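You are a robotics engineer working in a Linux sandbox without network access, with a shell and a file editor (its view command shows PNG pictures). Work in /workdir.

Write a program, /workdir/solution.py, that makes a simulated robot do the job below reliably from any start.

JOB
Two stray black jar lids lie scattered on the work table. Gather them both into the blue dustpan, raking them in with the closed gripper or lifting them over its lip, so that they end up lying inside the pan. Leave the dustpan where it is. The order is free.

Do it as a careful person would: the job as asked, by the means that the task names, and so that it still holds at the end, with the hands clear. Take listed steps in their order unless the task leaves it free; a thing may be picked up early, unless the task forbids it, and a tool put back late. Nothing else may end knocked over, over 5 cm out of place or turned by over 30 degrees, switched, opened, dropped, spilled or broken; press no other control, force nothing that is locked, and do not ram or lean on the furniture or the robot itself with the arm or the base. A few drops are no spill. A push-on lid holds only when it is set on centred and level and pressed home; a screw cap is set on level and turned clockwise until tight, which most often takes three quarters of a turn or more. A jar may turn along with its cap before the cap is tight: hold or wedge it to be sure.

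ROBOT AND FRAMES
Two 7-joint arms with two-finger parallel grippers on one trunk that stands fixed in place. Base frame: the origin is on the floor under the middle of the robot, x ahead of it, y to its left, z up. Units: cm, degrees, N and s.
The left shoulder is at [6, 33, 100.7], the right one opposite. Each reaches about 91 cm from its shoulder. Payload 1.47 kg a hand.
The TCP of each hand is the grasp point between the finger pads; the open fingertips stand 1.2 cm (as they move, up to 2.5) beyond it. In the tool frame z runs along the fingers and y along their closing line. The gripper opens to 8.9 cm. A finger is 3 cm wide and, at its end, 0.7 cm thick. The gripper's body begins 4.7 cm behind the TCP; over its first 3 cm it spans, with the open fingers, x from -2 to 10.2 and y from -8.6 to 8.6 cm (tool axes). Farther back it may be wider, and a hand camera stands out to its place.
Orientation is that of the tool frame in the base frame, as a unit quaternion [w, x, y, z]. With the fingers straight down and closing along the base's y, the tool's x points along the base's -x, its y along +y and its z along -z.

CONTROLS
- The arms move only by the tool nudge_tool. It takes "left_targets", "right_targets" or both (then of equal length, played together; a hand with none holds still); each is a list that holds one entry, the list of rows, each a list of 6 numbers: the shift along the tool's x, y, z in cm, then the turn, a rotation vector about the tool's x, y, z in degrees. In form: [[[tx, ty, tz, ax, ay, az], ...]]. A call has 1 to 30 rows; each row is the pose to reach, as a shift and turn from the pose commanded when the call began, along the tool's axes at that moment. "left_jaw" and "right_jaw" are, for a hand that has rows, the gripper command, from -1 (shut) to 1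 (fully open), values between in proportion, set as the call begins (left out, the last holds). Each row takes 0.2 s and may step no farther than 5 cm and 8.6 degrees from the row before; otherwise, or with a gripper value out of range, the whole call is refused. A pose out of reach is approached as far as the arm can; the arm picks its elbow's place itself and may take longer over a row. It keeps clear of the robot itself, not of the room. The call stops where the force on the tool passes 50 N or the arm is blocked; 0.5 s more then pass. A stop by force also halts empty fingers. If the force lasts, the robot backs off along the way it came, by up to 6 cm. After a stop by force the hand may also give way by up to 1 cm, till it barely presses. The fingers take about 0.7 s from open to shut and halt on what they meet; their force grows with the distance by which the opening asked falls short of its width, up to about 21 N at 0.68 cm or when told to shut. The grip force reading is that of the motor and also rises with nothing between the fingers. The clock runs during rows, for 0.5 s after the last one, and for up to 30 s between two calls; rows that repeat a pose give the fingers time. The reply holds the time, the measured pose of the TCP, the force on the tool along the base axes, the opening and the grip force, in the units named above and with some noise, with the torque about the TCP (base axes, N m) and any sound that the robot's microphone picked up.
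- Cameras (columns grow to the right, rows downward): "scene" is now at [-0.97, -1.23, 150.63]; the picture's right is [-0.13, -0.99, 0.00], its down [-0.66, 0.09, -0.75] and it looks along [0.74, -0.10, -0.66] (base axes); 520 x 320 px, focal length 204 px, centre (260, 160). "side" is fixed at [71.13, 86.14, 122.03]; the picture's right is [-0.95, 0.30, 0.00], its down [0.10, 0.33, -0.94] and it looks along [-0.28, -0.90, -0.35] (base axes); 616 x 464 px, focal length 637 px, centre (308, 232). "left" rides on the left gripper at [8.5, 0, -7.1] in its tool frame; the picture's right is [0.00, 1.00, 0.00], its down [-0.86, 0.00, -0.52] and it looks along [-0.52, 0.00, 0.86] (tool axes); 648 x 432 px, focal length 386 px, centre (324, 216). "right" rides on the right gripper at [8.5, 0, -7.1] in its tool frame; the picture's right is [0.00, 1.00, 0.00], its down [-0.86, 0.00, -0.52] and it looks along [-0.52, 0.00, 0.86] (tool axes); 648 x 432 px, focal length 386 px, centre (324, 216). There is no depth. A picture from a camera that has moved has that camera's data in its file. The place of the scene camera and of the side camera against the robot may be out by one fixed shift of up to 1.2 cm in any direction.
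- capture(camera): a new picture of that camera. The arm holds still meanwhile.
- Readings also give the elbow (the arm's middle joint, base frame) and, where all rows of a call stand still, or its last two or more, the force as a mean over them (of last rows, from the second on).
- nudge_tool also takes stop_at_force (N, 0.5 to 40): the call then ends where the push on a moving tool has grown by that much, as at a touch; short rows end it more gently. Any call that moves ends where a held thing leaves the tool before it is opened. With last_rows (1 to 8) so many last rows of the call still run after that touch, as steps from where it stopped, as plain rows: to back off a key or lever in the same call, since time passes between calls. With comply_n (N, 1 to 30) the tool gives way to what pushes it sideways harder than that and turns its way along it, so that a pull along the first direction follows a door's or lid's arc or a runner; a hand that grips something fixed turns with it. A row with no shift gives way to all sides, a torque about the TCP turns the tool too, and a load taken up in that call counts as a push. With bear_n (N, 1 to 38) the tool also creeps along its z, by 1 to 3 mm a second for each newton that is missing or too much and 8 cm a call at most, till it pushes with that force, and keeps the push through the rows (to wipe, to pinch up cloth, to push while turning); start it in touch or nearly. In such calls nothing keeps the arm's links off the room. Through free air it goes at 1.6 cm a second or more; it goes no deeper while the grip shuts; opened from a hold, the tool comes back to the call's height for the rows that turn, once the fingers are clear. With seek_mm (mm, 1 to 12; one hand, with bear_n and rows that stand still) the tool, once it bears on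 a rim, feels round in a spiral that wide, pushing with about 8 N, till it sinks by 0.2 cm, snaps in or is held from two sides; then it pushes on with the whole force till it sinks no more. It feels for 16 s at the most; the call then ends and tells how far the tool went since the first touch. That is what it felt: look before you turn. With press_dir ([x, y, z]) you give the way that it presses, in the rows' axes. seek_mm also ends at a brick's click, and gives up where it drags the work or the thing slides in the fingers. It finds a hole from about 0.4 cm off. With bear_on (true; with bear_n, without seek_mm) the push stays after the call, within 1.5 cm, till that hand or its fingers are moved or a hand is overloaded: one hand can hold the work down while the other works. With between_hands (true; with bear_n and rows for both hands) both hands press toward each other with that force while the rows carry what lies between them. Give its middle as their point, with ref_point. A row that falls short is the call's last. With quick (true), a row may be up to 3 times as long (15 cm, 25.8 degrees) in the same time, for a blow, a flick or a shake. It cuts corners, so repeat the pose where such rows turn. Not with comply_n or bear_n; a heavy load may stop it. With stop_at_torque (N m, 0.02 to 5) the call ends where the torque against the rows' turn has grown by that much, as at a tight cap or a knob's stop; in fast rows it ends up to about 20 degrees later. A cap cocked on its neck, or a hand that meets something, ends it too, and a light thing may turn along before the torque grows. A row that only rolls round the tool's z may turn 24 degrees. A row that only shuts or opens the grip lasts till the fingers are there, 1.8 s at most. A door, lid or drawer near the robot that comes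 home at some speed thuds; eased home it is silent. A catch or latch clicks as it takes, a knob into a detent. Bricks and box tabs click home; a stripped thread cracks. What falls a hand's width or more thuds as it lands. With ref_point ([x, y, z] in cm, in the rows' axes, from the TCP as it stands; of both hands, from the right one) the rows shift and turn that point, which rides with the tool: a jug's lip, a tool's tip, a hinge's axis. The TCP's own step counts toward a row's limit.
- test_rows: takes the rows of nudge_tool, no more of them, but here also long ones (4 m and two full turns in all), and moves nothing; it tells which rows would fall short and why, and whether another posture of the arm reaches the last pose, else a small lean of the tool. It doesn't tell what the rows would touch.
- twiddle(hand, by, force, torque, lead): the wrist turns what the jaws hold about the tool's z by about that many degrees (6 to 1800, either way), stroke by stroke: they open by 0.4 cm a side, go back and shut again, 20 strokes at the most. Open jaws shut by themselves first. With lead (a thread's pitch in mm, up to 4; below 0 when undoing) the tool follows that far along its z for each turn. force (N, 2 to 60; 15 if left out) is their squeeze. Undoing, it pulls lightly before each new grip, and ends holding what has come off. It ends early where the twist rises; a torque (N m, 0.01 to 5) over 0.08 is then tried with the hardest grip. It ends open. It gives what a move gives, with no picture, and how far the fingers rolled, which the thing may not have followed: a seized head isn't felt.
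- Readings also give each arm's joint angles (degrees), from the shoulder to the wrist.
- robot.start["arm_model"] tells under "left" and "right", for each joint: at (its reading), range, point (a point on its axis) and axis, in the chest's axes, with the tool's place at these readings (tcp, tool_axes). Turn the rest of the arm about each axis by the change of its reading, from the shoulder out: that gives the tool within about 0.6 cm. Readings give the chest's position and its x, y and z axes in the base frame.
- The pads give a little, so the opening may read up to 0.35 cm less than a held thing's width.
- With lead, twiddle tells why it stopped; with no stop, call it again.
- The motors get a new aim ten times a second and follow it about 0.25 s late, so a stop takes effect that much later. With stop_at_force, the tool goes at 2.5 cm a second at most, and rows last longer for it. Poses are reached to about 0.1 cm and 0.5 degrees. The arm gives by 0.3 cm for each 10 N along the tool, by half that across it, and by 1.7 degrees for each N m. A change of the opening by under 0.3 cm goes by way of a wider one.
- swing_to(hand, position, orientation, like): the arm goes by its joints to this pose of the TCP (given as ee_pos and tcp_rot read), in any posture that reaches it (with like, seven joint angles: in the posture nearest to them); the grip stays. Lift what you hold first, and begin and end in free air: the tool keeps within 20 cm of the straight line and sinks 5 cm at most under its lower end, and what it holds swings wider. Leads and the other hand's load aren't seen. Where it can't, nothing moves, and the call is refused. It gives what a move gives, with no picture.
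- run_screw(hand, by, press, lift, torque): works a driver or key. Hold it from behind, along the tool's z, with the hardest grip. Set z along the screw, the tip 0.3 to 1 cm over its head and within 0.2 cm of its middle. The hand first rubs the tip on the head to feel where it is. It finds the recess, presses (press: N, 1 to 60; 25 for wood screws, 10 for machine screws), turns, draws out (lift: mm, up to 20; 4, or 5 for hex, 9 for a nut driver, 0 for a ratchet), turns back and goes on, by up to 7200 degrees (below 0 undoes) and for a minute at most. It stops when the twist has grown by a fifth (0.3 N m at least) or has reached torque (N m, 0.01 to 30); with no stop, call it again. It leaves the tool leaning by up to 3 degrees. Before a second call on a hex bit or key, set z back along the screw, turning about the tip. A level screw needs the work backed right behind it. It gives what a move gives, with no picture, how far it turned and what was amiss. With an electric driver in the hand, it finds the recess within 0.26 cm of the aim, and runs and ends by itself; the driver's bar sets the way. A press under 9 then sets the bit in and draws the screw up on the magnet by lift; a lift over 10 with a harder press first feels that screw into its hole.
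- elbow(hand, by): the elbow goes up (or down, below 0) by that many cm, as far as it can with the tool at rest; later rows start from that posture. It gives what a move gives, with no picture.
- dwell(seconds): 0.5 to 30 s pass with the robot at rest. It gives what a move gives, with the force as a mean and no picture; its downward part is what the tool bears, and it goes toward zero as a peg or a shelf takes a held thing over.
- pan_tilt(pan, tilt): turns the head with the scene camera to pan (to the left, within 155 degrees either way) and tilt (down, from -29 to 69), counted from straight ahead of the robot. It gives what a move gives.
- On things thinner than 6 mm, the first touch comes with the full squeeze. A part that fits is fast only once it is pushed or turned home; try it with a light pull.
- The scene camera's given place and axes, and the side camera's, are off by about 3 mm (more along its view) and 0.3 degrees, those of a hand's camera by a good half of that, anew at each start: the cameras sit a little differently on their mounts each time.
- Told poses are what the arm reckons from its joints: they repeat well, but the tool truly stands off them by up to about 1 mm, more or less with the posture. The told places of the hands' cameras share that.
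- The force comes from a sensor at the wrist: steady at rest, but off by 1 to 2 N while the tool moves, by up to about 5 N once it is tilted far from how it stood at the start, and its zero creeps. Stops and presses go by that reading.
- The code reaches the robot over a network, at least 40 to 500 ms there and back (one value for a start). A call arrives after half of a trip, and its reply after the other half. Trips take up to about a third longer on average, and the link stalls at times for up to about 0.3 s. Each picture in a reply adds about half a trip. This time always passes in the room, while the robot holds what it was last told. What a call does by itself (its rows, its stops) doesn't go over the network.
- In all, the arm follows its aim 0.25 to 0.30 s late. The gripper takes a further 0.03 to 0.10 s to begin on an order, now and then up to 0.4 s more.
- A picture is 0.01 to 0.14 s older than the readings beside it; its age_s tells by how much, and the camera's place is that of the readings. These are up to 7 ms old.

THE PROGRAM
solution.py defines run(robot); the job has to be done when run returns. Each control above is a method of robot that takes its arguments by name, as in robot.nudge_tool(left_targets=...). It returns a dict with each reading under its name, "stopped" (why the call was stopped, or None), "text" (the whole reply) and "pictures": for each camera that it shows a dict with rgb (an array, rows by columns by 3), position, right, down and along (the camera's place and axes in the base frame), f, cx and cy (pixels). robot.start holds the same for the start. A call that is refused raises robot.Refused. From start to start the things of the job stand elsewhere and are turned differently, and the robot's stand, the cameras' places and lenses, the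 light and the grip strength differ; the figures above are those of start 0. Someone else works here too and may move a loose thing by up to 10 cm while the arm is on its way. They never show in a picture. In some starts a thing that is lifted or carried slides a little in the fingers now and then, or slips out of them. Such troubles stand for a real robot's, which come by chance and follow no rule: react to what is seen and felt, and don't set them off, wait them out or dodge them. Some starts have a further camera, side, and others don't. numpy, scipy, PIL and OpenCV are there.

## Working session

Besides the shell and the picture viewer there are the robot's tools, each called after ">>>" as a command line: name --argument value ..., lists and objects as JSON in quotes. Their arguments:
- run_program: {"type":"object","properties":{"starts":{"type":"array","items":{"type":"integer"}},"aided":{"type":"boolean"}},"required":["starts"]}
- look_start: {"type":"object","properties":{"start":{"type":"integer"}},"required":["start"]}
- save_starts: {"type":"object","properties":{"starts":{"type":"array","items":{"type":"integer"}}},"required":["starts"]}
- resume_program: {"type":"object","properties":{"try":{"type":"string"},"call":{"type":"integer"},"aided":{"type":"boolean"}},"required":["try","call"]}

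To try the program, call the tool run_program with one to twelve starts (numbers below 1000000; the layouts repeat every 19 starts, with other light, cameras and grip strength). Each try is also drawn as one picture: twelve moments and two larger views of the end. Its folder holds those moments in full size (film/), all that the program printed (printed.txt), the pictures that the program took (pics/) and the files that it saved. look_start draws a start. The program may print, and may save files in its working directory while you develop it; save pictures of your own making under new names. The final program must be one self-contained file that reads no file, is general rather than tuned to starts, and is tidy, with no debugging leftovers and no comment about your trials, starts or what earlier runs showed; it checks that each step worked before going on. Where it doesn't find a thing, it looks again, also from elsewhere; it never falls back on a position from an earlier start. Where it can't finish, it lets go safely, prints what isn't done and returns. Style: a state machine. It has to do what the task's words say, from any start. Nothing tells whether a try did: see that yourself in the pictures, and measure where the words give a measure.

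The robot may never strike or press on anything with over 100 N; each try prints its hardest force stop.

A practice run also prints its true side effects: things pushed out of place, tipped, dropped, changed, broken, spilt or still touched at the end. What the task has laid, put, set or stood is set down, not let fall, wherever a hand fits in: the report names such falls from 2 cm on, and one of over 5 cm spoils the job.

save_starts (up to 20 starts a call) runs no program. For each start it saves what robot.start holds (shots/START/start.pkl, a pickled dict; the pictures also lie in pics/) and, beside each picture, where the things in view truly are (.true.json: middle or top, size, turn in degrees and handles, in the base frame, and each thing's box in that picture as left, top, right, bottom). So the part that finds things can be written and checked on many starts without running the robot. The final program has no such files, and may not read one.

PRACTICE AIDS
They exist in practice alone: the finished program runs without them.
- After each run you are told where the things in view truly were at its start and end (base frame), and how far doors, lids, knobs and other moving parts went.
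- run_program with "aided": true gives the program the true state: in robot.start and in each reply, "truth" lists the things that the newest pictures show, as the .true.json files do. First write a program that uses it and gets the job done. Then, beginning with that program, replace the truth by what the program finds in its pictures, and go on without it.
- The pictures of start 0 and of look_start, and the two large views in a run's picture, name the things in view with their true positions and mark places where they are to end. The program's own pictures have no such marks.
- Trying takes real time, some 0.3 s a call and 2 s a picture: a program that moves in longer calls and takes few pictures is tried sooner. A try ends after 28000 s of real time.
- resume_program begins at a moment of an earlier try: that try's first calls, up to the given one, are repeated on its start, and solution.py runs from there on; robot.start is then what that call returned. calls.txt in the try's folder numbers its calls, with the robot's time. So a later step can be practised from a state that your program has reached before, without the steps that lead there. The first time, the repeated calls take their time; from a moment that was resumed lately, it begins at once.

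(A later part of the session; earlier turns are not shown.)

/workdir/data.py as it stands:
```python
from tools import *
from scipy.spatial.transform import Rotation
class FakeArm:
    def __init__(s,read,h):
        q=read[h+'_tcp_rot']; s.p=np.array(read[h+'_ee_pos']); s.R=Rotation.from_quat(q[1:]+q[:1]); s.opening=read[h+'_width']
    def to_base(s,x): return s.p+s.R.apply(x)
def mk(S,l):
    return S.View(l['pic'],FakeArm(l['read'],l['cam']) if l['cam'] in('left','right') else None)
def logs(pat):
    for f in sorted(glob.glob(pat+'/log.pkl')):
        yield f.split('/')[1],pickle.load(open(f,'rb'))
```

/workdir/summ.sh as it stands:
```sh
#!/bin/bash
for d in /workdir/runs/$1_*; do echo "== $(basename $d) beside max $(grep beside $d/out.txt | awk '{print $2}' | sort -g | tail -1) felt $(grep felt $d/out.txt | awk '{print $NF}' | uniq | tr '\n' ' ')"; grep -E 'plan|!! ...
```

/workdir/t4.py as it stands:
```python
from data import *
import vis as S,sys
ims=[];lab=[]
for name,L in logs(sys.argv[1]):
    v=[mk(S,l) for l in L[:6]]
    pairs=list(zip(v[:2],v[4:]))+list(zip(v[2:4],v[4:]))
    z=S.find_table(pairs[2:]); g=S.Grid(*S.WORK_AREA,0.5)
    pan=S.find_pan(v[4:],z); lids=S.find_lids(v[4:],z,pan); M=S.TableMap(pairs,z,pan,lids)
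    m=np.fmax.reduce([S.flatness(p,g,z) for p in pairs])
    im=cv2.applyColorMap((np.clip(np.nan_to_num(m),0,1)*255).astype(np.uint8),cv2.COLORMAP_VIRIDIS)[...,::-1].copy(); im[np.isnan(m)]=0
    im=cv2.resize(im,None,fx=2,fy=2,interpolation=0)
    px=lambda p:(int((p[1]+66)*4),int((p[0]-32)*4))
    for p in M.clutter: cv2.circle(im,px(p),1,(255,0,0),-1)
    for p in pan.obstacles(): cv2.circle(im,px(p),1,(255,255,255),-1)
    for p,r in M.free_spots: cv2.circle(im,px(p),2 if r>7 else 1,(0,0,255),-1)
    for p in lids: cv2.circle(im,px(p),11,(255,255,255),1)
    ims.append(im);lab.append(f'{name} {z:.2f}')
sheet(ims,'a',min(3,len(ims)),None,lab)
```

>>> run_program --starts '[1,9,14,6,13,3]' --aided true

```text
start 1: the program ran to its end; ended at 153 s after 97 calls; force stops 0; side effects: none; picture: runs/006_start1/film.png
truly, at the start (base frame, cm): jar lid middle [67.0, -12.0, 82.5], turned -90.0 degrees; dustpan top [69.1, 24.9, 82.5], turned -82.0 degrees; jar lid middle [78.0, -18.0, 82.5], turned -90.0 degrees
truly, at the end (base frame, cm): jar lid middle [73.3, 25.5, 82.9], turned -4.0 degrees; dustpan top [69.2, 24.9, 82.5], turned -82.0 degrees; jar lid middle [64.5, 24.2, 82.9], turned -49.0 degrees; dustpan middle [68.6, 28.6, 85.2], turned -82.0 degrees
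truly, parts that move: lid drawer slides from 0 (shut) to 360 (open) mm: 0 at the start, 0 to 0 on the way, 0 at the end
CARRY: stopped in row 11 (left hand): the held thing left the tool; the commanded pose is now the measured one
CARRY: stopped in row 11 (right hand): the held thing left the tool; the commanded pose is now the measured one
Done: both lids lie in the dustpan.

start 9: the program ran to its end; ended at 148 s after 99 calls; force stops 0; side effects: none; picture: runs/006_start9/film.png
truly, at the start (base frame, cm): jar lid middle [67.0, -12.0, 82.5], turned -90.0 degrees; dustpan top [70.1, 16.4, 82.5], turned 81.0 degrees; jar lid middle [78.0, -18.0, 82.5], turned -90.0 degrees
truly, at the end (base frame, cm): jar lid middle [74.9, 17.7, 82.9], turned -18.0 degrees; dustpan top [70.1, 16.4, 82.5], turned 81.0 degrees; jar lid middle [65.7, 18.1, 82.9], turned -105.0 degrees; dustpan middle [69.5, 12.7, 85.2], turned 81.0 degrees
truly, parts that move: lid drawer slides from 0 (shut) to 360 (open) mm: 0 at the start, 0 to 0 on the way, 0 at the end
CARRY: stopped in row 11 (right hand): the held thing left the tool; the commanded pose is now the measured one
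Done: both lids lie in the dustpan.

start 14: the program ran to its end; ended at 100 s after 69 calls; force stops 0; side effects: none; picture: runs/006_start14/film.png
truly, at the start (base frame, cm): jar lid middle [67.0, -17.0, 82.5], turned -90.0 degrees; dustpan top [72.0, 15.0, 82.5], turned -90.0 degrees; jar lid middle [78.0, -23.0, 82.5], turned -90.0 degrees; dustpan middle [72.0, 18.8, 85.2], turned -90.0 degrees
truly, at the end (base frame, cm): jar lid middle [67.0, 12.9, 82.9], turned -68.0 degrees; dustpan top [72.0, 15.0, 82.5], turned -90.0 degrees; jar lid middle [76.4, 15.0, 82.9], turned -32.0 degrees; dustpan middle [72.0, 18.8, 85.2], turned -90.0 degrees
truly, parts that move: lid drawer slides from 0 (shut) to 360 (open) mm: 0 at the start, 0 to 0 on the way, 0 at the end
Done: both lids lie in the dustpan.

start 6: the program ran to its end; ended at 125 s after 69 calls; force stops 0; side effects: none; picture: runs/006_start6/film.png
truly, at the start (base frame, cm): jar lid middle [57.0, -12.0, 82.5], turned -90.0 degrees; dustpan top [58.4, 25.1, 82.5], turned 87.0 degrees; jar lid middle [68.0, -18.0, 82.5], turned -90.0 degrees; dustpan middle [58.2, 21.3, 85.2], turned 87.0 degrees
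truly, at the end (base frame, cm): jar lid middle [53.5, 26.5, 82.9], turned -55.0 degrees; dustpan top [58.4, 25.1, 82.5], turned 87.0 degrees; jar lid middle [62.6, 25.9, 82.9], turned -56.0 degrees; dustpan middle [58.2, 21.3, 85.2], turned 87.0 degrees; pigment jar middle [80.1, -15.2, 84.3], turned -35.0 degrees; pigment jar middle [81.0, -23.7, 84.3], turned 85.0 degrees; pigment jar middle [84.4, -19.0, 84.3], turned -70.0 degrees; pigment jar middle [85.2, -12.9, 84.3], turned -170.0 degrees
truly, parts that move: lid drawer slides from 0 (shut) to 360 (open) mm: 0 at the start, 0 to 0 on the way, 0 at the end
Done: both lids lie in the dustpan.

start 13: the program ran to its end; ended at 107 s after 67 calls; force stops 0; side effects: none; picture: runs/006_start13/film.png
truly, at the start (base frame, cm): jar lid middle [67.0, -7.0, 82.5], turned -90.0 degrees; dustpan top [69.8, 23.1, 82.5], turned -81.0 degrees; jar lid middle [78.0, -13.0, 82.5], turned -90.0 degrees
truly, at the end (base frame, cm): jar lid middle [74.1, 23.8, 82.9], turned -41.0 degrees; dustpan top [69.8, 23.1, 82.5], turned -81.0 degrees; jar lid middle [65.4, 21.2, 82.9], turned -60.0 degrees; dustpan middle [69.2, 26.8, 85.2], turned -81.0 degrees
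truly, parts that move: lid drawer slides from 0 (shut) to 360 (open) mm: 0 at the start, 0 to 0 on the way, 0 at the end
Done: both lids lie in the dustpan.

start 3: the program ran to its end; ended at 133 s after 83 calls; force stops 0; side effects: none; picture: runs/006_start3/film.png
truly, at the start (base frame, cm): jar lid middle [62.0, -12.0, 82.5], turned -90.0 degrees; dustpan top [65.7, 30.3, 82.5], turned 90.0 degrees; jar lid middle [73.0, -18.0, 82.5], turned -90.0 degrees; dustpan middle [65.6, 26.5, 85.2], turned 90.0 degrees
truly, at the end (base frame, cm): jar lid middle [70.3, 31.2, 82.9], turned -47.0 degrees; dustpan top [65.7, 30.3, 82.5], turned 89.0 degrees; jar lid middle [61.3, 30.5, 82.9], turned -16.0 degrees; dustpan middle [65.7, 26.5, 85.2], turned 89.0 degrees; pigment jar middle [85.1, -15.2, 84.3], turned -35.0 degrees
truly, parts that move: lid drawer slides from 0 (shut) to 360 (open) mm: 0 at the start, 0 to 0 on the way, 0 at the end
CARRY: stopped in row 10 (right hand): the held thing left the tool; the commanded pose is now the measured one
Done: both lids lie in the dustpan.
```

```bash
cd /workdir; ./summ.sh 006; python3 t4.py 'runs/006*'
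```

```text
== 006_start1 beside max 0.0 felt 0.0 -0.12 -0.07 -0.09 
  plan left ([67.0, -12.0], -26, 15, 0.0) ([73.3, 25.5], 28, 15, 0.21)
  !! stopped in row 11 (left hand): the held thing left the tool; the commanded pose is now the measured one
  plan left ([68.3, -2.3], -20, 5, 0.0) ([73.3, 25.5], 52, 5, 0.4)
  plan right ([78.1, -18.0], 2, 10, 0.0) ([66.5, -1.5], 18, 10, 3.19)
  !! stopped in row 11 (right hand): the held thing left the tool; the commanded pose is now the measured one
  plan right ([75.6, -14.9], 5, 5, 0.0) ([66.5, -1.5], 18, 5, 3.03)
  plan left ([66.1, -1.7], -20, 0, 0.0) ([64.7, 23.2], 1, 0, 0.38)
== 006_start13 beside max 0.0 felt 0.0 0.03 0.14 0.05 
  plan left ([66.8, -7.0], -23, 10, 0.0) ([73.9, 23.9], 26, 10, 0.3)
  plan right ([77.9, -12.9], 6, 15, 0.0) ([66.5, -1.5], 18, 15, 3.02)
  plan left ([66.7, -1.4], -20, 0, 0.0) ([65.2, 21.3], -1, 0, 0.38)
== 006_start14 beside max 0.0 felt 0.0 0.1 0.16 
  cpu 1.7
  plan right ([67.0, -17.1], 5, 15, 0.0) ([67.2, 12.9], 27, 15, 1.41)
  plan right ([78.1, -23.0], -2, 10, 0.0) ([66.5, -10.5], 10, 10, 3.94)
  plan left ([66.2, -10.5], -26, 10, 0.0) ([76.2, 14.9], 20, 10, 0.25)
== 006_start3 beside max 0.0 felt 0.0 0.12 -0.03 -0.04 0.1 
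  plan left ([61.7, -11.9], -29, 5, 0.0) ([70.0, 31.1], 8, 5, 0.46)
  plan right ([72.7, -17.8], 3, 0, 0.0) ([62.0, -9.0], 13, 0, 2.88)
  cpu 1.7
  !! stopped in row 10 (right hand): the held thing left the tool; the commanded pose is now the measured one
  plan right ([67.1, -13.1], 8, 0, 0.0) ([62.0, -9.0], 13, 0, 2.58)
  plan left ([61.8, -8.8], -27, 0, 0.0) ([61.0, 30.2], 43, 0, 0.32)
== 006_start6 beside max 0.0 felt 0.0 -0.23 -0.26 -0.22 
  cpu 1.6
  plan left ([56.8, -11.9], -31, 0, 0.0) ([53.6, 26.4], 2, 0, 0.34)
  plan right ([67.8, -17.8], 4, 0, 0.0) ([60.5, -10.5], 12, 0, 2.76)
  plan left ([60.2, -10.3], -29, 0, 0.0) ([62.6, 26.0], 3, 0, 0.34)
== 006_start9 beside max 0.0 felt 0.0 -0.03 0.02 0.0 -0.04 
  plan right ([66.9, -11.9], -39, 0, 0.4) ([65.0, -15.0], 7, 0, 4.27)
  plan left ([65.1, -14.8], -29, 15, 0.0) ([74.8, 17.7], -3, 15, 0.61)
  plan right ([77.9, -17.9], 2, 10, 0.0) ([63.5, -9.0], 13, 10, 5.95)
  !! stopped in row 11 (right hand): the held thing left the tool; the commanded pose is now the measured one
  plan right ([72.3, -14.0], 6, 0, 0.0) ([62.0, -12.0], 11, 0, 6.28)
  plan left ([62.0, -11.7], 7, 5, 0.3) ([65.7, 18.1], -4, 5, 0.97)
```

View /workdir/pics/a.png

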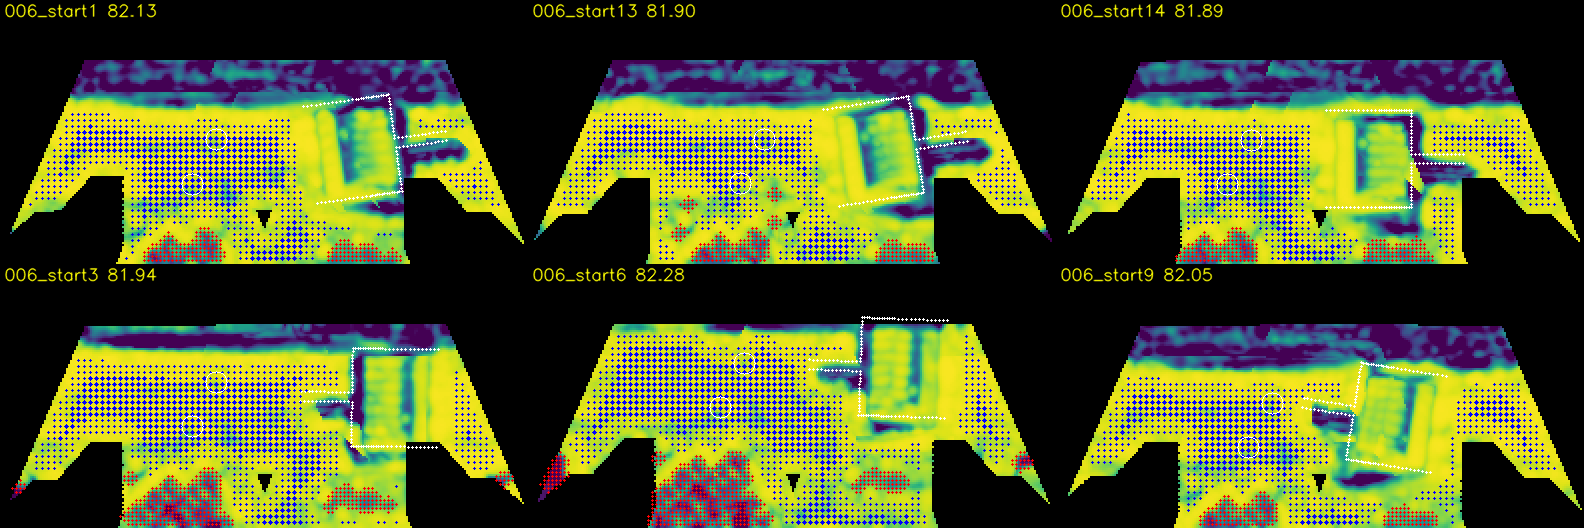

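```bash
cd /workdir && ls && cat build.sh && wc -l src/* && cat src/a_head.py src/b_vision.py
```

```text
build.sh
data.py
edit.py
fitpan.py
pics
probe_base.py
runs
shots
solution.py
src
start0
summ.sh
t1.py
t2.py
t3.py
t4.py
tools.py
vis.py
#!/bin/bash
cd /workdir; cat src/[a-e]_*.py > vis.py
if [ "$1" = dev ]; then cat vis.py src/z_dev.py > solution.py; else cp vis.py solution.py; fi
python3 -c "import solution"
  198 src/a_head.py
  282 src/b_vision.py
  125 src/c_arm.py
  149 src/d_plan.py
  234 src/e_job.py
   44 src/z_dev.py
 1032 total
"""Lift two black jar lids into the blue dustpan.

The hand cameras find the table, the dustpan and the lids. A lid is pinched by its rim,
carried as low as the way allows and set down by touch. Where no arm reaches both the lid
and the pan, one arm sets the lid down on bare table for the other to take on.

Units are cm, degrees and N; places are in the base frame unless said otherwise.
A lid's place is the middle of its underside.
"""
import contextlib
import itertools
from dataclasses import dataclass, replace
from enum import Enum, auto

import cv2
import numpy as np
from scipy import ndimage
from scipy.spatial.transform import Rotation

UP = np.array([0.0, 0.0, 1.0])
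WORK_AREA = ((32.0, -66.0), (98.0, 66.0))

LID_COUNT = 2
LID_RADIUS = 2.8
LID_FACE_RADIUS = 2.7
LID_HEIGHT = 1.0

# The dustpan in its own frame: origin under the middle of its floor, x toward the lip.
PAN_BACK, PAN_SHOULDER, PAN_BLUE_END, PAN_LIP = -8.1, 0.0, 8.9, 13.3
PAN_HANDLE_END = -20.9
PAN_HALF_WIDTH, PAN_HANDLE_HALF_WIDTH = 12.2, 1.2
PAN_FLOOR, PAN_LIP_CREST, PAN_WALL, PAN_TOP = 0.4, 0.8, 5.4, 6.4

FULL_OPENING = 8.9
PICK_OPENING = 7.8
RELEASE_OPENING = 7.0
FINGER_HALF_WIDTH = 1.5
TIP_GAP = 0.12          # between the gripping fingertips and what the lid lies on
TOUCH_FORCE = 3.5
HOVER_HEIGHT = 9.0
CARRY_HEIGHT = 1.8
CLUTTER_HEIGHT = 5.0    # taken for whatever isn't bare table
MIN_CLEARANCE = 0.6
CARRY_CLEARANCE = 1.3
PAN_TILTS = (0, 5, 10, 15)      # leans of the fingers, for more reach
TABLE_TILTS = PAN_TILTS + (20, 25, 30)

# Where the hands look from: ahead of the chest, out to each side, and above it.
MAPPING_STATIONS = ((44, 21, 14), (62, 22, 14))
SURVEY_STATIONS = ((54, 16, 14), (62, 26, 12), (45, 15, 14), (54, 42, 14), (66, 15, 4))
PARKING_STATION = (55, 38, 14)

MAX_TRANSFERS = 24
MAX_SETBACKS = 14


class Setback(Exception):
    """A step didn't come out as it should."""


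class OutOfReach(Setback):
    """An arm can't get to a pose, though nothing is in its way."""


# ---------------------------------------------------------------- shapes

def gap(a, b):
    """The level distance between places."""
    return np.linalg.norm(a[..., :2] - b[..., :2], axis=-1)


def box_corners(low, high):
    return np.array(list(itertools.product(*zip(low, high))), float)


def tip_length(opening):
    """How far the fingertips stand beyond the TCP; they swing forward as they shut."""
    link, spread = 5.5, 3.55
    across = spread - (FULL_OPENING - opening) / 2
    return 1.2 + np.sqrt(link ** 2 - across ** 2) - np.sqrt(link ** 2 - spread ** 2)


GRIP_TIP = tip_length(2 * LID_RADIUS)


def finger_boxes(opening):
    """Boxes (lowest corner, highest corner) round the fingers, in the tool frame."""
    tip, half = tip_length(opening), opening / 2
    sections = ((1.6, 1.1, 0.0, 2.0), (1.7, 2.0, 2.0, 5.9), (2.0, 4.2, 5.9, 9.5))
    return np.array([[(-width, low, tip - back), (width, high, tip - front)]
                     for width, thickness, front, back in sections
                     for low, high in ((half, half + thickness), (-half - thickness, -half))])


def hand_boxes(opening):
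    camera = [(2.0, -3.0, -14.0), (10.2, 3.0, -4.7)]
    housing = [(-5.0, -8.6, -20.0), (12.0, 8.6, -7.7)]
    return np.concatenate([finger_boxes(opening), [camera, housing]])


@dataclass(frozen=True)
class Pose:
    """A place of the TCP. The hand faces `yaw`; its fingers lean that way by `tilt`."""
    at: np.ndarray
    yaw: float
    tilt: float = 0.0

    @classmethod
    def gripping(cls, lid, yaw, tilt):
        """The pose that holds a lid at that place, toward the pads' lower corners."""
        lean = np.sin(np.radians(tilt))
        pinch = np.array([2 * lean, 0, GRIP_TIP])
        height = TIP_GAP + (FINGER_HALF_WIDTH - pinch[0]) * lean
        pose = cls(lid + height * UP, yaw, tilt)
        return pose.shifted(-pose.rotation.apply(pinch))

    @property
    def rotation(self):
        return Rotation.from_euler("ZY", [self.yaw, 180 - self.tilt], degrees=True)

    def shifted(self, by):
        return replace(self, at=self.at + by)

    def line_to(self, end, step):
        """Evenly spaced poses from after this one up to `end`."""
        shift, yaw, tilt = end.at - self.at, end.yaw - self.yaw, end.tilt - self.tilt
        count = int(np.ceil(max(np.linalg.norm(shift) / step, np.hypot(yaw, tilt) / 6, 1)))
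        return [Pose(self.at + part * shift, self.yaw + part * yaw, self.tilt + part * tilt)
                for part in np.arange(1, count + 1) / count]

    def clearance(self, boxes, points):
        """The least distance from boxes that ride with the tool to any of the points."""
        near = points[gap(points, self.at) < 17]
        local = ((near - self.at) @ self.rotation.as_matrix())[:, None]
        outside = np.maximum(np.maximum(boxes[:, 0] - local, local - boxes[:, 1]), 0)
        return np.linalg.norm(outside, axis=2).min(initial=10.0)


@dataclass(frozen=True)
class Pan:
    origin: np.ndarray
    yaw: float

    def to_base(self, points):
        return Rotation.from_euler("z", self.yaw, degrees=True).apply(points) + self.origin

    def to_own(self, points):
        return Rotation.from_euler("z", -self.yaw, degrees=True).apply(points - self.origin)

    def blue_parts(self):
        """The corners of its convex blue parts: floor, back wall, handle and side walls."""
        sides = (PAN_HALF_WIDTH, -PAN_HALF_WIDTH)
        profile = ((PAN_BACK, 0), (PAN_BACK, PAN_WALL), (PAN_SHOULDER, PAN_WALL),
                   (PAN_LIP - 1, 0.7), (PAN_LIP - 1, 0))
        parts = [[(x, y, PAN_FLOOR) for x in (PAN_BACK, PAN_BLUE_END) for y in sides],
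                 [(PAN_BACK, y, z) for y in sides for z in (0, PAN_WALL)],
                 [(x, y, top - depth) for x, top in ((PAN_BACK, PAN_WALL), (PAN_HANDLE_END, PAN_TOP))
                  for y in (-1.0, 1.0) for depth in (0.4, 1.6)]]
        parts += [[(x, y, z) for x, z in profile] for y in sides]
        return [self.to_base(part) for part in parts]

    def bounds(self, margin):
        """The corners of a box round all of it."""
        return self.to_base(box_corners((PAN_HANDLE_END - margin, -PAN_HALF_WIDTH - margin, 0),
                                        (PAN_LIP + margin, PAN_HALF_WIDTH + margin, PAN_TOP)))

    def obstacles(self):
        """Points on its walls and handle."""
        rim = [(PAN_LIP, PAN_HALF_WIDTH, PAN_LIP_CREST), (PAN_SHOULDER, PAN_HALF_WIDTH, PAN_WALL),
               (PAN_BACK, PAN_HALF_WIDTH, PAN_WALL), (PAN_BACK, PAN_HANDLE_HALF_WIDTH, PAN_WALL),
               (PAN_HANDLE_END, PAN_HANDLE_HALF_WIDTH, PAN_TOP)]
        tops = np.concatenate([np.linspace(a, b, 14) for a, b in zip(rim, rim[1:])])
        return self.to_base(np.concatenate([tops * (1, side, share)
                                            for side in (1, -1) for share in (1.0, 0.7, 0.4)]))

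    def gap_to_body(self, place):
        x, y, _ = self.to_own(place)
        return np.hypot(max(PAN_BACK - x, x - PAN_LIP, 0), max(abs(y) - PAN_HALF_WIDTH, 0))

    def gap_to_handle(self, place):
        x, y, _ = self.to_own(place)
        return np.hypot(max(PAN_HANDLE_END - x, x - PAN_BACK, 0),
                        max(abs(y) - PAN_HANDLE_HALF_WIDTH, 0))

    def lies_under(self, place):
        return self.gap_to_body(place) == 0

    def thickness_under(self, place):
        """How far its floor or its ramp of a lip stands above the table there."""
        if not self.lies_under(place):
            return 0.0
        ramp = (PAN_LIP - self.to_own(place)[0]) / (PAN_LIP - PAN_BLUE_END)
        return PAN_FLOOR if ramp > 1 else ramp * PAN_LIP_CREST

    def contains(self, lid):
        """Whether the whole lid lies between the walls, well behind the lip."""
        return self.lies_under(lid) and self.to_own(lid)[0] < PAN_BLUE_END - LID_RADIUS - 1.8


# ---------------------------------------------------------------- vision

class Grid:
    """A level raster; rows run along the base's x, columns along its y."""

    def __init__(self, low, high, cell):
        self.cell = cell
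        self.xy = np.stack(np.meshgrid(np.arange(low[0], high[0], cell),
                                       np.arange(low[1], high[1], cell), indexing="ij"), -1)

    def points(self, z):
        return np.dstack([self.xy, np.full(self.xy.shape[:2], z)])


class View:
    """A white-balanced picture with its camera. For a hand camera, give the arm."""

    def __init__(self, picture, arm=None):
        self.eye = np.asarray(picture["position"], float)
        self.axes = np.array([picture["right"], picture["down"], picture["along"]], float)
        self.focal = picture["f"]
        self.centre = np.array([picture["cx"], picture["cy"]]) - 0.5
        self.rgb = np.array(picture["rgb"], np.float32)
        whiteness = self.rgb.min(axis=2)
        self.glare = whiteness > 185
        self.clear = np.ones(whiteness.shape, np.uint8)
        if arm is None:
            neutral = self.rgb[whiteness >= np.percentile(whiteness, 70)]
        else:
            self.clear -= self.silhouette([arm.to_base(box_corners(low - 0.3, high + 0.3))
                                           for low, high in finger_boxes(arm.opening)])
            pads = list(itertools.product(np.linspace(-0.6, 0.8, 8),
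                                          (-arm.opening / 2, arm.opening / 2),
                                          tip_length(arm.opening) - np.linspace(1.8, 3.2, 8)))
            neutral = self.sample(self.rgb, arm.to_base(pads)[None])[0]
        grey = np.median(neutral, axis=0) + 1
        self.rgb *= np.clip(grey.mean() / grey, 0.8, 1.25)
        self.grey = np.log(grey.mean() + 15)

    def project(self, points):
        seen = (points - self.eye) @ self.axes.T
        return self.centre + self.focal * seen[..., :2] / np.maximum(seen[..., 2:], 0.5)

    def sample(self, image, points):
        """The image's values at a 2-D array of places; zero outside the picture."""
        return cv2.remap(image, self.project(points).astype(np.float32), None, cv2.INTER_LINEAR)

    def silhouette(self, convex_parts):
        mask = np.zeros(self.rgb.shape[:2], np.uint8)
        for corners in convex_parts:
            hull = cv2.convexHull(np.round(16 * self.project(corners)).astype(np.int32))
            cv2.fillConvexPoly(mask, hull, 1, shift=4)
        return mask

    def tones(self, cell, z):
        """Log colours, smoothed to suit sampling every `cell` cm at height z."""
        pixels = cell * self.focal / (self.eye[2] - z)
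        return np.log(cv2.GaussianBlur(self.rgb, (0, 0), max(0.6, 0.4 * pixels)) + 15)

    def blue_votes(self, least=0.13):
        """+1 where the picture is blue, -1 where it is not, 0 where it can't tell."""
        red, green, blue = cv2.split(np.log(cv2.GaussianBlur(self.rgb, (0, 0), 1.0) + 12))
        is_blue = blue - (red + green) / 2 > least
        return np.where(is_blue, 1, np.where(self.glare, 0, -1)).astype(np.float32) * self.clear


def flatness(pair, grid, z):
    """Local correlation of two views laid on the plane at z; NaN where one doesn't see it."""
    def blur(image, size):
        return cv2.GaussianBlur(image, (0, 0), size / grid.cell)

    points = grid.points(z)
    seen = np.prod([view.sample(view.clear.astype(np.float32), points) for view in pair], axis=0)
    seen = (seen > 0.99).astype(np.float32)
    plans = [seen * view.sample(view.tones(grid.cell, z)[..., 0], points) for view in pair]
    a, b = (plan - seen * blur(plan, 0.8) / (blur(seen, 0.8) + 1e-6) for plan in plans)
    match = blur(a * b, 0.8) / np.sqrt((blur(a * a, 0.8) + 1e-4) * (blur(b * b, 0.8) + 1e-4))
    return np.where(seen > 0, match, np.nan)


def find_table(pairs):
    """The height at which pairs of views show the most texture in common, or None."""
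    grid = Grid(*WORK_AREA, 0.6)

    def area(z):
        return sum(np.sum(flatness(pair, grid, z) > 0.9) for pair in pairs) * grid.cell ** 2

    eye = pairs[0][0].eye[2]
    rough = max(np.arange(eye - 58, eye - 22, 1.2), key=area)
    height = max(rough + np.linspace(-0.8, 0.8, 9), key=area)
    return float(height) if area(height) > 200 else None


def find_pan(views, table):
    """Fit the dustpan's outline to what is blue in the views; None if it doesn't fit."""
    votes = [view.blue_votes() for view in views]
    grid = Grid(*WORK_AREA, 0.5)
    blue = sum(view.sample(vote, grid.points(table + 2)) for view, vote in zip(views, votes)) > 0
    labels, count = ndimage.label(ndimage.binary_opening(blue, iterations=3))
    if not count:
        return None
    middle = grid.xy[labels == 1 + np.argmax(np.bincount(labels.ravel())[1:])].mean(axis=0)

    def placed(pose):
        return Pan(np.array([pose[0], pose[1], table]), pose[2])

    def score(pose):
        parts = placed(pose).blue_parts()
        return sum(vote[view.silhouette(parts) > 0].sum() for view, vote in zip(views, votes))

    def climb(pose, steps):
        best = score(pose)
        for step in steps:
            improved = True
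            while improved:
                improved = False
                for change in step * np.vstack([np.diag([1, 1, 4]), -np.diag([1, 1, 4])]):
                    value = score(pose + change)
                    if value > best:
                        pose, best, improved = pose + change, value, True
        return pose

    rough = [climb(np.append(middle, yaw), (2.0, 1.0)) for yaw in range(0, 360, 45)]
    pan = placed(climb(max(rough, key=score), (0.5, 0.25, 0.12)))
    return pan if max(pan_overlap(view, pan) for view in views) > 0.65 else None


def pan_overlap(view, pan):
    """How well the pan's outline and the blue round it agree, from 0 to 1."""
    votes = view.blue_votes()
    outline = view.silhouette(pan.blue_parts()) > 0
    around = view.silhouette([pan.bounds(5)]) > 0
    agreed = np.sum(outline & (votes > 0))
    disputed = np.sum(outline & (votes < 0)) + np.sum(around & ~outline & (votes > 0))
    return agreed / (agreed + disputed + 500)


def blue_beside_pan(view, pan):
    """Blue that shows clearly outside the pan's outline, as a share of that outline.

    An arm in the way only hides blue, so this holds for a partly covered pan too.
    """
    outline = view.silhouette(pan.blue_parts())
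    slack = 2.2 * view.focal / np.linalg.norm(pan.origin - view.eye)
    beside = (ndimage.distance_transform_edt(1 - outline) > slack) * view.silhouette([pan.bounds(8)])
    return np.sum(beside * (view.blue_votes(0.25) > 0)) / (outline.sum() + 1)


def ring_peaks(view, tones, grid, z):
    """The places round which edges run in a circle of a lid's size, best first."""
    points = grid.points(z)
    plan = view.sample(tones, points)
    seen = cv2.erode(view.sample(view.clear, points), np.ones((5, 5), np.uint8))
    gx, gy = (cv2.Sobel(plan, cv2.CV_32F, *order) / (8 * grid.cell) for order in ((0, 1), (1, 0)))
    xx, yy, xy = (gx * gx).mean(2), (gy * gy).mean(2), (gx * gy).mean(2)
    weight = seen / (xx + yy + 0.1)
    span = int(3.4 / grid.cell)
    dx, dy = np.mgrid[-span:span + 1, -span:span + 1] * grid.cell
    radius, angle = np.hypot(dx, dy), np.arctan2(dy, dx)
    ring = np.exp(-0.5 * ((radius - LID_RADIUS) / 0.15) ** 2)
    ring /= ring.sum()
    face = (radius < 2.2) / np.sum(radius < 2.2)
    score = (cv2.filter2D((xx - yy) * weight, -1, ring * np.cos(2 * angle))
             + cv2.filter2D(2 * xy * weight, -1, ring * np.sin(2 * angle))
             - 0.5 * cv2.filter2D((xx + yy) * weight, -1, face))
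    peaks = (score == ndimage.maximum_filter(score, span)) & (score > 0.1)
    return points[peaks][np.argsort(-score[peaks])[:12]]


ANGLES = np.linspace(0, 2 * np.pi, 144, endpoint=False)
RAYS = np.stack([np.cos(ANGLES), np.sin(ANGLES), 0 * ANGLES], -1)
RADII = np.arange(0.04, 3.8, 0.04)


def fit_rim(view, tones, guess):
    """Fit a circle to the first clear edge round `guess`.

    Gives its centre, its radius and the share of it that an edge runs along, or None.
    """
    terms = np.column_stack([RAYS[:, :2], np.ones(len(RAYS))])
    centre, radius = guess.copy(), LID_FACE_RADIUS
    for slack in (0.5, 0.3):
        points = centre + RAYS[:, None] * RADII[:, None]
        seen = view.sample(view.clear, points)[:, RADII < radius + slack].all(axis=1)
        if seen.mean() < 0.6:
            return None
        polar = view.sample(tones, points)
        outward, around = (
            np.linalg.norm(ndimage.gaussian_filter(polar, (1, 1, 0), order, mode="wrap"), axis=2)
            for order in ((0, 1, 0), (1, 0, 0)))
        outward, around = outward / RADII[0], around / (RADII * ANGLES[1])
        crest = outward * (outward == ndimage.maximum_filter1d(outward, 5, axis=1))
        crest *= np.abs(RADII - radius) < slack
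        edge = RADII[np.argmax(crest > 0.4 * crest.max(axis=1, keepdims=True), axis=1)]
        fit = np.array([0, 0, np.median(edge[seen])])
        for spread in (0.3, 0.15, 0.08, 0.08):
            trust = seen / (1 + ((edge - terms @ fit) / spread) ** 2)
            fit = np.linalg.lstsq(terms * trust[:, None], edge * trust, rcond=None)[0]
        centre[:2] += fit[:2]
        radius = fit[2]
    on_circle = np.abs(RADII - (terms @ fit)[:, None]) < 0.16
    support = np.any(on_circle & (crest > np.maximum(0.2, 2.5 * around)), axis=1)
    return centre, radius, support[seen].mean()


def is_black_plastic(view, tones, centre):
    """Whether the disc at `centre` has a smooth, colourless face above a black side wall."""
    points = centre + RAYS[:, None] * RADII[:, None]
    # Only the part that shows the flat face whichever way up the lid lies is judged.
    sunk = centre + (view.eye - centre) * LID_HEIGHT / (view.eye[2] - centre[2])
    inner = ((view.sample(view.clear, points) > 0) & (RADII < 2.1)
             & (np.linalg.norm((points - sunk)[..., :2], axis=2) < 2.1))
    if inner.sum() < 500:
        return False
    face = view.sample(tones, points)[inner]
    x, y, _ = (points[inner] - centre).T
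    shading = np.column_stack([x ** i * y ** j for i in range(3) for j in range(3 - i)])
    roughness = np.median(np.abs(face - shading @ np.linalg.lstsq(shading, face, rcond=None)[0]))
    red, green, blue = face.mean(axis=0)
    toward = (sunk - centre)[:2]
    facing = RAYS[RAYS[:, :2] @ toward >= 0.6 * np.linalg.norm(toward)]
    wall = np.median(view.sample(tones, (centre + LID_RADIUS * facing - UP * LID_HEIGHT / 2)[None]))
    if np.linalg.norm(toward) > 0.3:
        dark = wall < min(view.grey + 0.25, green - 0.1)
    else:
        dark = green < view.grey + 0.8
    return dark and roughness < 0.025 and -0.06 < blue - red < 0.25 and -0.06 < green - red < 0.12


def find_lids(views, level, pan=None, area=WORK_AREA):
    """The lids that lie at that level or on the pan's floor, the best seen first."""
    grid, top = Grid(*area, 0.125), level + LID_HEIGHT
    groups = []
    for view in views:
        tones = view.tones(grid.cell, top)
        for guess in ring_peaks(view, tones, grid, top):
            if pan is not None:
                guess += (view.eye - guess) * pan.thickness_under(guess) / (view.eye[2] - top)
            centre, radius, support = fit_rim(view, tones, guess) or (guess, 0, 0)
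            if (support < 0.65 or abs(radius - LID_FACE_RADIUS) > 0.45
                    or not is_black_plastic(view, tones, centre)):
                continue
            sighting = np.append(centre - LID_HEIGHT * UP, np.linalg.norm(centre - view.eye) ** -4)
            group = next((group for group in groups if gap(group[0], centre) < 2.5), None)
            if group is None:
                groups.append([sighting])
            else:
                group.append(sighting)
    groups = sorted(map(np.array, groups), key=lambda group: -group[:, 3].sum())
    return [np.average(group[:, :3], axis=0, weights=group[:, 3]) for group in groups]


class TableMap:
    """Where the table is bare, where clutter stands on it and where it ends."""

    def __init__(self, pairs, table, pan, lids):
        grid = Grid(*WORK_AREA, 0.5)
        points = grid.points(table)

        def distance_to(mask):
            return ndimage.distance_transform_edt(~mask) * grid.cell

        footprint = box_corners((PAN_BACK, -PAN_HALF_WIDTH, 0), (PAN_LIP, PAN_HALF_WIDTH, PAN_FLOOR))
        parts = pan.blue_parts() + [pan.to_base(footprint)]
        match = np.full(points.shape[:2], np.nan)
        for pair in pairs:
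            hidden = distance_to(sum(view.sample(view.silhouette(parts), points) for view in pair) > 0)
            match = np.fmax(match, np.where(hidden < 2.0, np.nan, flatness(pair, grid, table)))
        for lid in lids:
            match[gap(points, lid) < LID_RADIUS + 2.0] = 1.0
        unseen = np.isnan(match)
        uneven = ndimage.binary_opening(match < np.nanpercentile(match, 75) - 0.2, iterations=2)
        # A patch that begins where the map does is the drop in front of the table, not clutter.
        patches, _ = ndimage.label(uneven)
        front = points[..., 0] < points[~unseen, 0].min() + 2
        raised = (distance_to(uneven & ~np.isin(patches, patches[front])) <= 1.0)[::2, ::2]
        self.clutter = np.concatenate([points[::2, ::2][raised] + height * UP
                                       for height in (CLUTTER_HEIGHT / 2, CLUTTER_HEIGHT)])
        room = np.minimum(distance_to(uneven), distance_to(unseen) + 1.5)[::3, ::3]
        self.free_spots = list(zip(points[::3, ::3][room > 3.5], room[room > 3.5]))
```

```bash
cd /workdir && cat src/c_arm.py src/d_plan.py
```

```text
# ---------------------------------------------------------------- arms

class Arm:
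    """One arm with its gripper and camera, moved by poses in the base frame."""

    def __init__(self, robot, side):
        self.robot, self.side = robot, side
        self.outward = 1 if side == "left" else -1
        model = robot.start["arm_model"][side]
        joints = np.array(model["point"])
        self.chest = np.array(robot.start["chest position"])
        self.shoulder = self.chest + joints[1]
        self.length = np.linalg.norm(joints[3] - joints[1]) + np.linalg.norm(joints[5] - joints[3])
        self.wrist = np.array(model["tool_axes"]) @ (joints[5] - model["tcp"])
        self.read(robot.start)
        self.aim = (self.position, self.rotation)

    def read(self, reply):
        w, x, y, z = reply[f"{self.side}_tcp_rot"]
        self.position = np.array(reply[f"{self.side}_ee_pos"])
        self.rotation = Rotation.from_quat([x, y, z, w])
        self.opening = reply[f"{self.side}_width"]

    def to_base(self, points):
        return self.position + self.rotation.apply(points)

    @property
    def pose(self):
        back, closing, fingers = self.rotation.as_matrix().T
        return Pose(self.position, np.degrees(np.arctan2(-closing[0], closing[1])),
                    np.degrees(np.arctan2(-back[2], -fingers[2])))

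    @property
    def holds_lid(self):
        return abs(self.opening - 2 * LID_RADIUS) < 0.8

    def bearing(self, place):
        return np.degrees(np.arctan2(place[1] - self.shoulder[1], place[0] - self.shoulder[0]))

    def yaws(self, place):
        """The yaws that the last wrist joint allows at that place, the handiest first."""
        return self.bearing(place) + self.outward * np.arange(10, 131, 12)

    def reaches(self, pose, spare=1.2):
        """Whether the elbow stays bent there; a straightened arm can lock."""
        fingers = pose.rotation.apply(UP)
        way = pose.at + self.wrist[2] * fingers - self.shoulder
        across = np.linalg.norm(np.cross(way, fingers)) - np.linalg.norm(self.wrist[:2])
        return np.hypot(way @ fingers, across) < self.length - spare

    def leaned(self, pose):
        """The pose, tilted further by as little as brings it within reach."""
        for extra in np.arange(0, 20, 0.5):
            tilted = replace(pose, tilt=pose.tilt + extra)
            if self.reaches(tilted):
                return tilted
        raise OutOfReach(f"{np.round(pose.at)} is out of the {self.side} arm's reach")

    def play(self, poses, **options):
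        """Send the poses as one call's rows; gives why it was stopped, or None."""
        origin, back = self.aim[0], self.aim[1].inv()
        rows = [np.append(back.apply(pose.at - origin),
                          (back * pose.rotation).as_rotvec(degrees=True)).tolist()
                for pose in poses]
        reply = self.robot.nudge_tool(**{f"{self.side}_targets": [rows]}, **options)
        return self.settle(reply, poses[-1])

    def settle(self, reply, goal):
        """Take in a move's reply, keep track of the commanded pose and check the arrival."""
        self.read(reply)
        short = np.linalg.norm(self.position - goal.at)
        askew = np.degrees((self.rotation * goal.rotation.inv()).magnitude())
        self.aim = (goal.at if short < 0.2 and not reply["stopped"] else self.position,
                    goal.rotation if askew < 0.6 else self.rotation)
        if not reply["stopped"] and (short > 1.0 or askew > 4.0):
            raise OutOfReach(f"the {self.side} hand ended {short:.1f} cm and {askew:.0f} degrees off")
        return reply["stopped"]

    def follow(self, poses, opening=None):
        jaw = {} if opening is None else {f"{self.side}_jaw": 2 * opening / FULL_OPENING - 1}
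        poses = [self.leaned(pose) for pose in poses]
        for first in range(0, len(poses), 30):
            stopped = self.play(poses[first:first + 30], **jaw)
            if stopped:
                raise Setback(stopped)

    def move(self, goal, step=3.5, opening=None):
        self.follow(self.pose.line_to(goal, step), opening)

    def set_opening(self, opening):
        self.read(self.robot.nudge_tool(**{f"{self.side}_targets": [[[0.0] * 6] * 2],
                                           f"{self.side}_jaw": 2 * opening / FULL_OPENING - 1}))

    def feel_down(self, contact):
        """Sink toward an expected contact; gives how far above it the touch came, or None."""
        near = contact.shifted(min(1.0, self.position[2] - contact.at[2]) * UP)
        poses = self.pose.line_to(near, 1.5) + near.line_to(contact.shifted(-1.5 * UP), 0.18)
        if self.play([self.leaned(pose) for pose in poses], stop_at_force=TOUCH_FORCE):
            return self.position[2] - contact.at[2]
        return None

    def go_to_station(self, station):
        """Go to a high pose: in a straight line from near the table, else by a swing."""
        place = self.chest + np.multiply(station, (1, self.outward, 1))
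        goal = Pose(place, self.outward * max(0.0, self.outward * self.yaws(place)[0]))
        if np.linalg.norm(self.position - place) < 1.0:
            return
        if self.position[2] < self.chest[2] + 2:
            with contextlib.suppress(OutOfReach):
                self.move(goal, 4.5, FULL_OPENING)
                return
        self.swing(goal)

    def swing(self, goal):
        x, y, z, w = goal.rotation.as_quat().tolist()
        elbow_up = [float(-self.outward * self.bearing(goal.at)), 20, 0, 70, 0, 90, -160]
        stopped = self.settle(self.robot.swing_to(hand=self.side, position=goal.at.tolist(),
                                                  orientation=[w, x, y, z], like=elbow_up), goal)
        if stopped:
            raise Setback(stopped)

    def look(self):
        return View(self.robot.capture(camera=self.side)["pictures"][self.side], self)


# ---------------------------------------------------------------- planning

@dataclass(frozen=True)
class Hold:
    """A way to hold a lid at one place, with how awkward it is."""
    cost: float
    place: np.ndarray
    yaw: float
    tilt: float

    @property
    def pose(self):
        return Pose.gripping(self.place, self.yaw, self.tilt)


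@dataclass(frozen=True)
class Transfer:
    arm: Arm
    pick: Hold
    put: Hold

    @property
    def cost(self):
        return self.pick.cost + self.put.cost + 0.1 * self.pick.tilt


def cheapest(options):
    return min(filter(None, options), key=lambda option: option.cost, default=None)


class Planner:
    """Chooses grips, places and ways for one lid that keep clear of everything else."""

    def __init__(self, arms, table_map, pan, lid, other_lids, failed_holds):
        self.arms, self.map, self.pan = arms, table_map, pan
        self.lid, self.other_lids, self.failed_holds = lid, other_lids, failed_holds
        self.obstacles = np.concatenate(
            [pan.obstacles()] + [other + LID_HEIGHT * UP + radius * RAYS[::8]
                                 for other in other_lids for radius in (LID_RADIUS / 2, LID_RADIUS)])

    def hold(self, arm, place, tilt, opening, cost=0.0):
        """The best yaw for that place, or None if none is in reach and clear."""
        boxes, options = hand_boxes(opening), []
        for rank, yaw in enumerate(arm.yaws(place)):
            pose = Pose.gripping(place, yaw, tilt)
            hover = Pose(pose.at + HOVER_HEIGHT * UP, yaw, tilt + 8)
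            if not (arm.reaches(pose, spare=1.7) and arm.reaches(hover, spare=1.7)):
                break
            clearance = pose.clearance(boxes, self.obstacles)
            if clearance < MIN_CLEARANCE:
                continue
            crowding = (max(0, 2.0 - clearance) ** 2
                        + max(0, 1.5 - pose.clearance(boxes, self.map.clutter)) ** 2)
            finger = pose.rotation.apply([0, opening / 2, 0])
            ledge = max(self.pan.thickness_under(place + side * finger) for side in (-1, 0, 1))
            ledge -= self.pan.thickness_under(place)
            failures = sum(gap(failed.place, place) < 2 and abs(failed.yaw - yaw) < 20
                           for failed in self.failed_holds)
            trouble = 2 * crowding + 4 * ledge + 3 * failures
            options.append(Hold(cost + 0.1 * rank + trouble, place, yaw, tilt))
            if not trouble:
                break
        return cheapest(options)

    def is_vacant(self, place, spacing):
        return all(gap(place, other) > spacing for other in self.other_lids)

    def hold_in_pan(self, arm, tilt):
        """A place on the pan's floor, to one side so that the lids lie next to each other."""
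        slots = [(self.pan.to_base([x, y, PAN_FLOOR]), 0.3 * x + 0.6 * abs(abs(y) - 4.5))
                 for x in (0.0, 1.0, 2.0) for y in np.arange(-7.5, 8, 1.5)]
        return cheapest(self.hold(arm, place, tilt, RELEASE_OPENING, cost)
                        for place, cost in slots if self.is_vacant(place, 2 * LID_RADIUS + 1.2))

    def relay(self, giver, taker, onward):
        """A transfer to bare table, from where the taker can go on to one of `onward`."""
        picks = (self.hold(giver, self.lid, tilt, PICK_OPENING) for tilt in TABLE_TILTS)
        pick = next(filter(None, picks), None)
        if pick is None:
            return None
        options = []
        for place, room in self.map.free_spots:
            if (gap(place, self.lid) < 3 or not self.is_vacant(place, 2 * LID_RADIUS + 4)
                    or self.pan.gap_to_body(place) < 7 or self.pan.gap_to_handle(place) < 5):
                continue
            for final in onward:
                take = self.hold(taker, place, final.tilt, PICK_OPENING)
                if take:
                    cost = (2 + Transfer(taker, take, final).cost + 0.04 * gap(place, self.lid)
                            + 0.4 * max(0, 7 - room))
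                    options.append(self.hold(giver, place, pick.tilt, RELEASE_OPENING, cost))
        put = cheapest(options)
        return put and Transfer(giver, pick, put)

    def best_transfer(self):
        """Into the pan if an arm can do that with ease, else toward the other arm; or None."""
        in_pan = {arm: list(filter(None, (self.hold_in_pan(arm, tilt) for tilt in PAN_TILTS)))
                  for arm in self.arms}
        direct = cheapest(Transfer(arm, pick, put) for arm in self.arms for put in in_pan[arm]
                          if (pick := self.hold(arm, self.lid, put.tilt, PICK_OPENING)))
        if direct and direct.cost < 2:
            return direct
        return cheapest([direct] + [self.relay(giver, taker, in_pan[taker])
                                    for giver, taker in itertools.permutations(self.arms)])

    def low_way(self, stops):
        """Poses that carry the lid by the stops, each no higher than what is there demands."""
        droop = TIP_GAP + LID_RADIUS * np.sin(np.radians(stops[0].tilt))
        lid_box = [(-LID_RADIUS, -LID_RADIUS, 0), (LID_RADIUS + droop, LID_RADIUS, GRIP_TIP + droop)]
        boxes = np.concatenate([hand_boxes(2 * LID_RADIUS), [lid_box]])
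        things = np.concatenate([self.obstacles, self.map.clutter])
        poses = stops[:1] + [pose for a, b in zip(stops, stops[1:]) for pose in a.line_to(b, 2.0)]
        rises = np.array([
            next((rise + 0.5 for rise in np.arange(7.0, -0.1, -0.5)
                  if pose.shifted(rise * UP).clearance(boxes, things) < CARRY_CLEARANCE), 0.0)
            for pose in poses])
        # The arm cuts corners: rise a pose early, sink a pose late, and both on a slope.
        apart = np.abs(np.subtract.outer(np.arange(len(poses)), np.arange(len(poses))))
        rises = np.max(rises - 2.5 * np.maximum(apart - 1, 0), axis=1)
        return [pose.shifted(rise * UP) for pose, rise in zip(poses, rises)]

    def way(self, arm, pick, put):
        """The lowest way from the pick to the put: straight, by the lip, or beside the handle."""
        level = max(self.pan.origin[2] + CARRY_HEIGHT, pick.place[2] + 1.2)

        def carried(place, yaw):
            return Pose.gripping(np.append(place[:2], level), yaw, pick.tilt)

        def gate(x, y):
            place = self.pan.to_base([x, y, 0])
            part = gap(place, pick.place) / (gap(place, pick.place) + gap(place, put.place))
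            return carried(place, pick.yaw + part * (put.yaw - pick.yaw))

        start, end, lead = carried(pick.place, pick.yaw), carried(put.place, put.yaw), []
        if self.pan.gap_to_handle(pick.place) < LID_RADIUS + 1:
            # Lifted here, the lid would catch the handle: draw it out past the handle's end.
            free = self.pan.to_base([PAN_HANDLE_END - 5, self.pan.to_own(pick.place)[1], 0])
            under, start = start, carried(free, pick.yaw)
            lead = [pose.shifted(-0.5 * UP) for pose in [under] + under.line_to(start, 1.5)]
        routes = [[]]
        if self.pan.lies_under(put.place):
            lane = self.pan.to_own(put.place)[1]
            beside = [gate(x, np.copysign(6.5, lane)) for x in (PAN_HANDLE_END - 4, PAN_BACK - 6)]
            routes += [[gate(PAN_LIP + LID_RADIUS, lane)], beside, beside[1:]]
        ways = [self.low_way([start, *gates, end]) for gates in routes
                if all(arm.reaches(replace(pose, tilt=pose.tilt + 3)) for pose in gates)]
        return lead + min(ways, key=lambda way: sum(1.5 + pose.at[2] - start.at[2] for pose in way))
```

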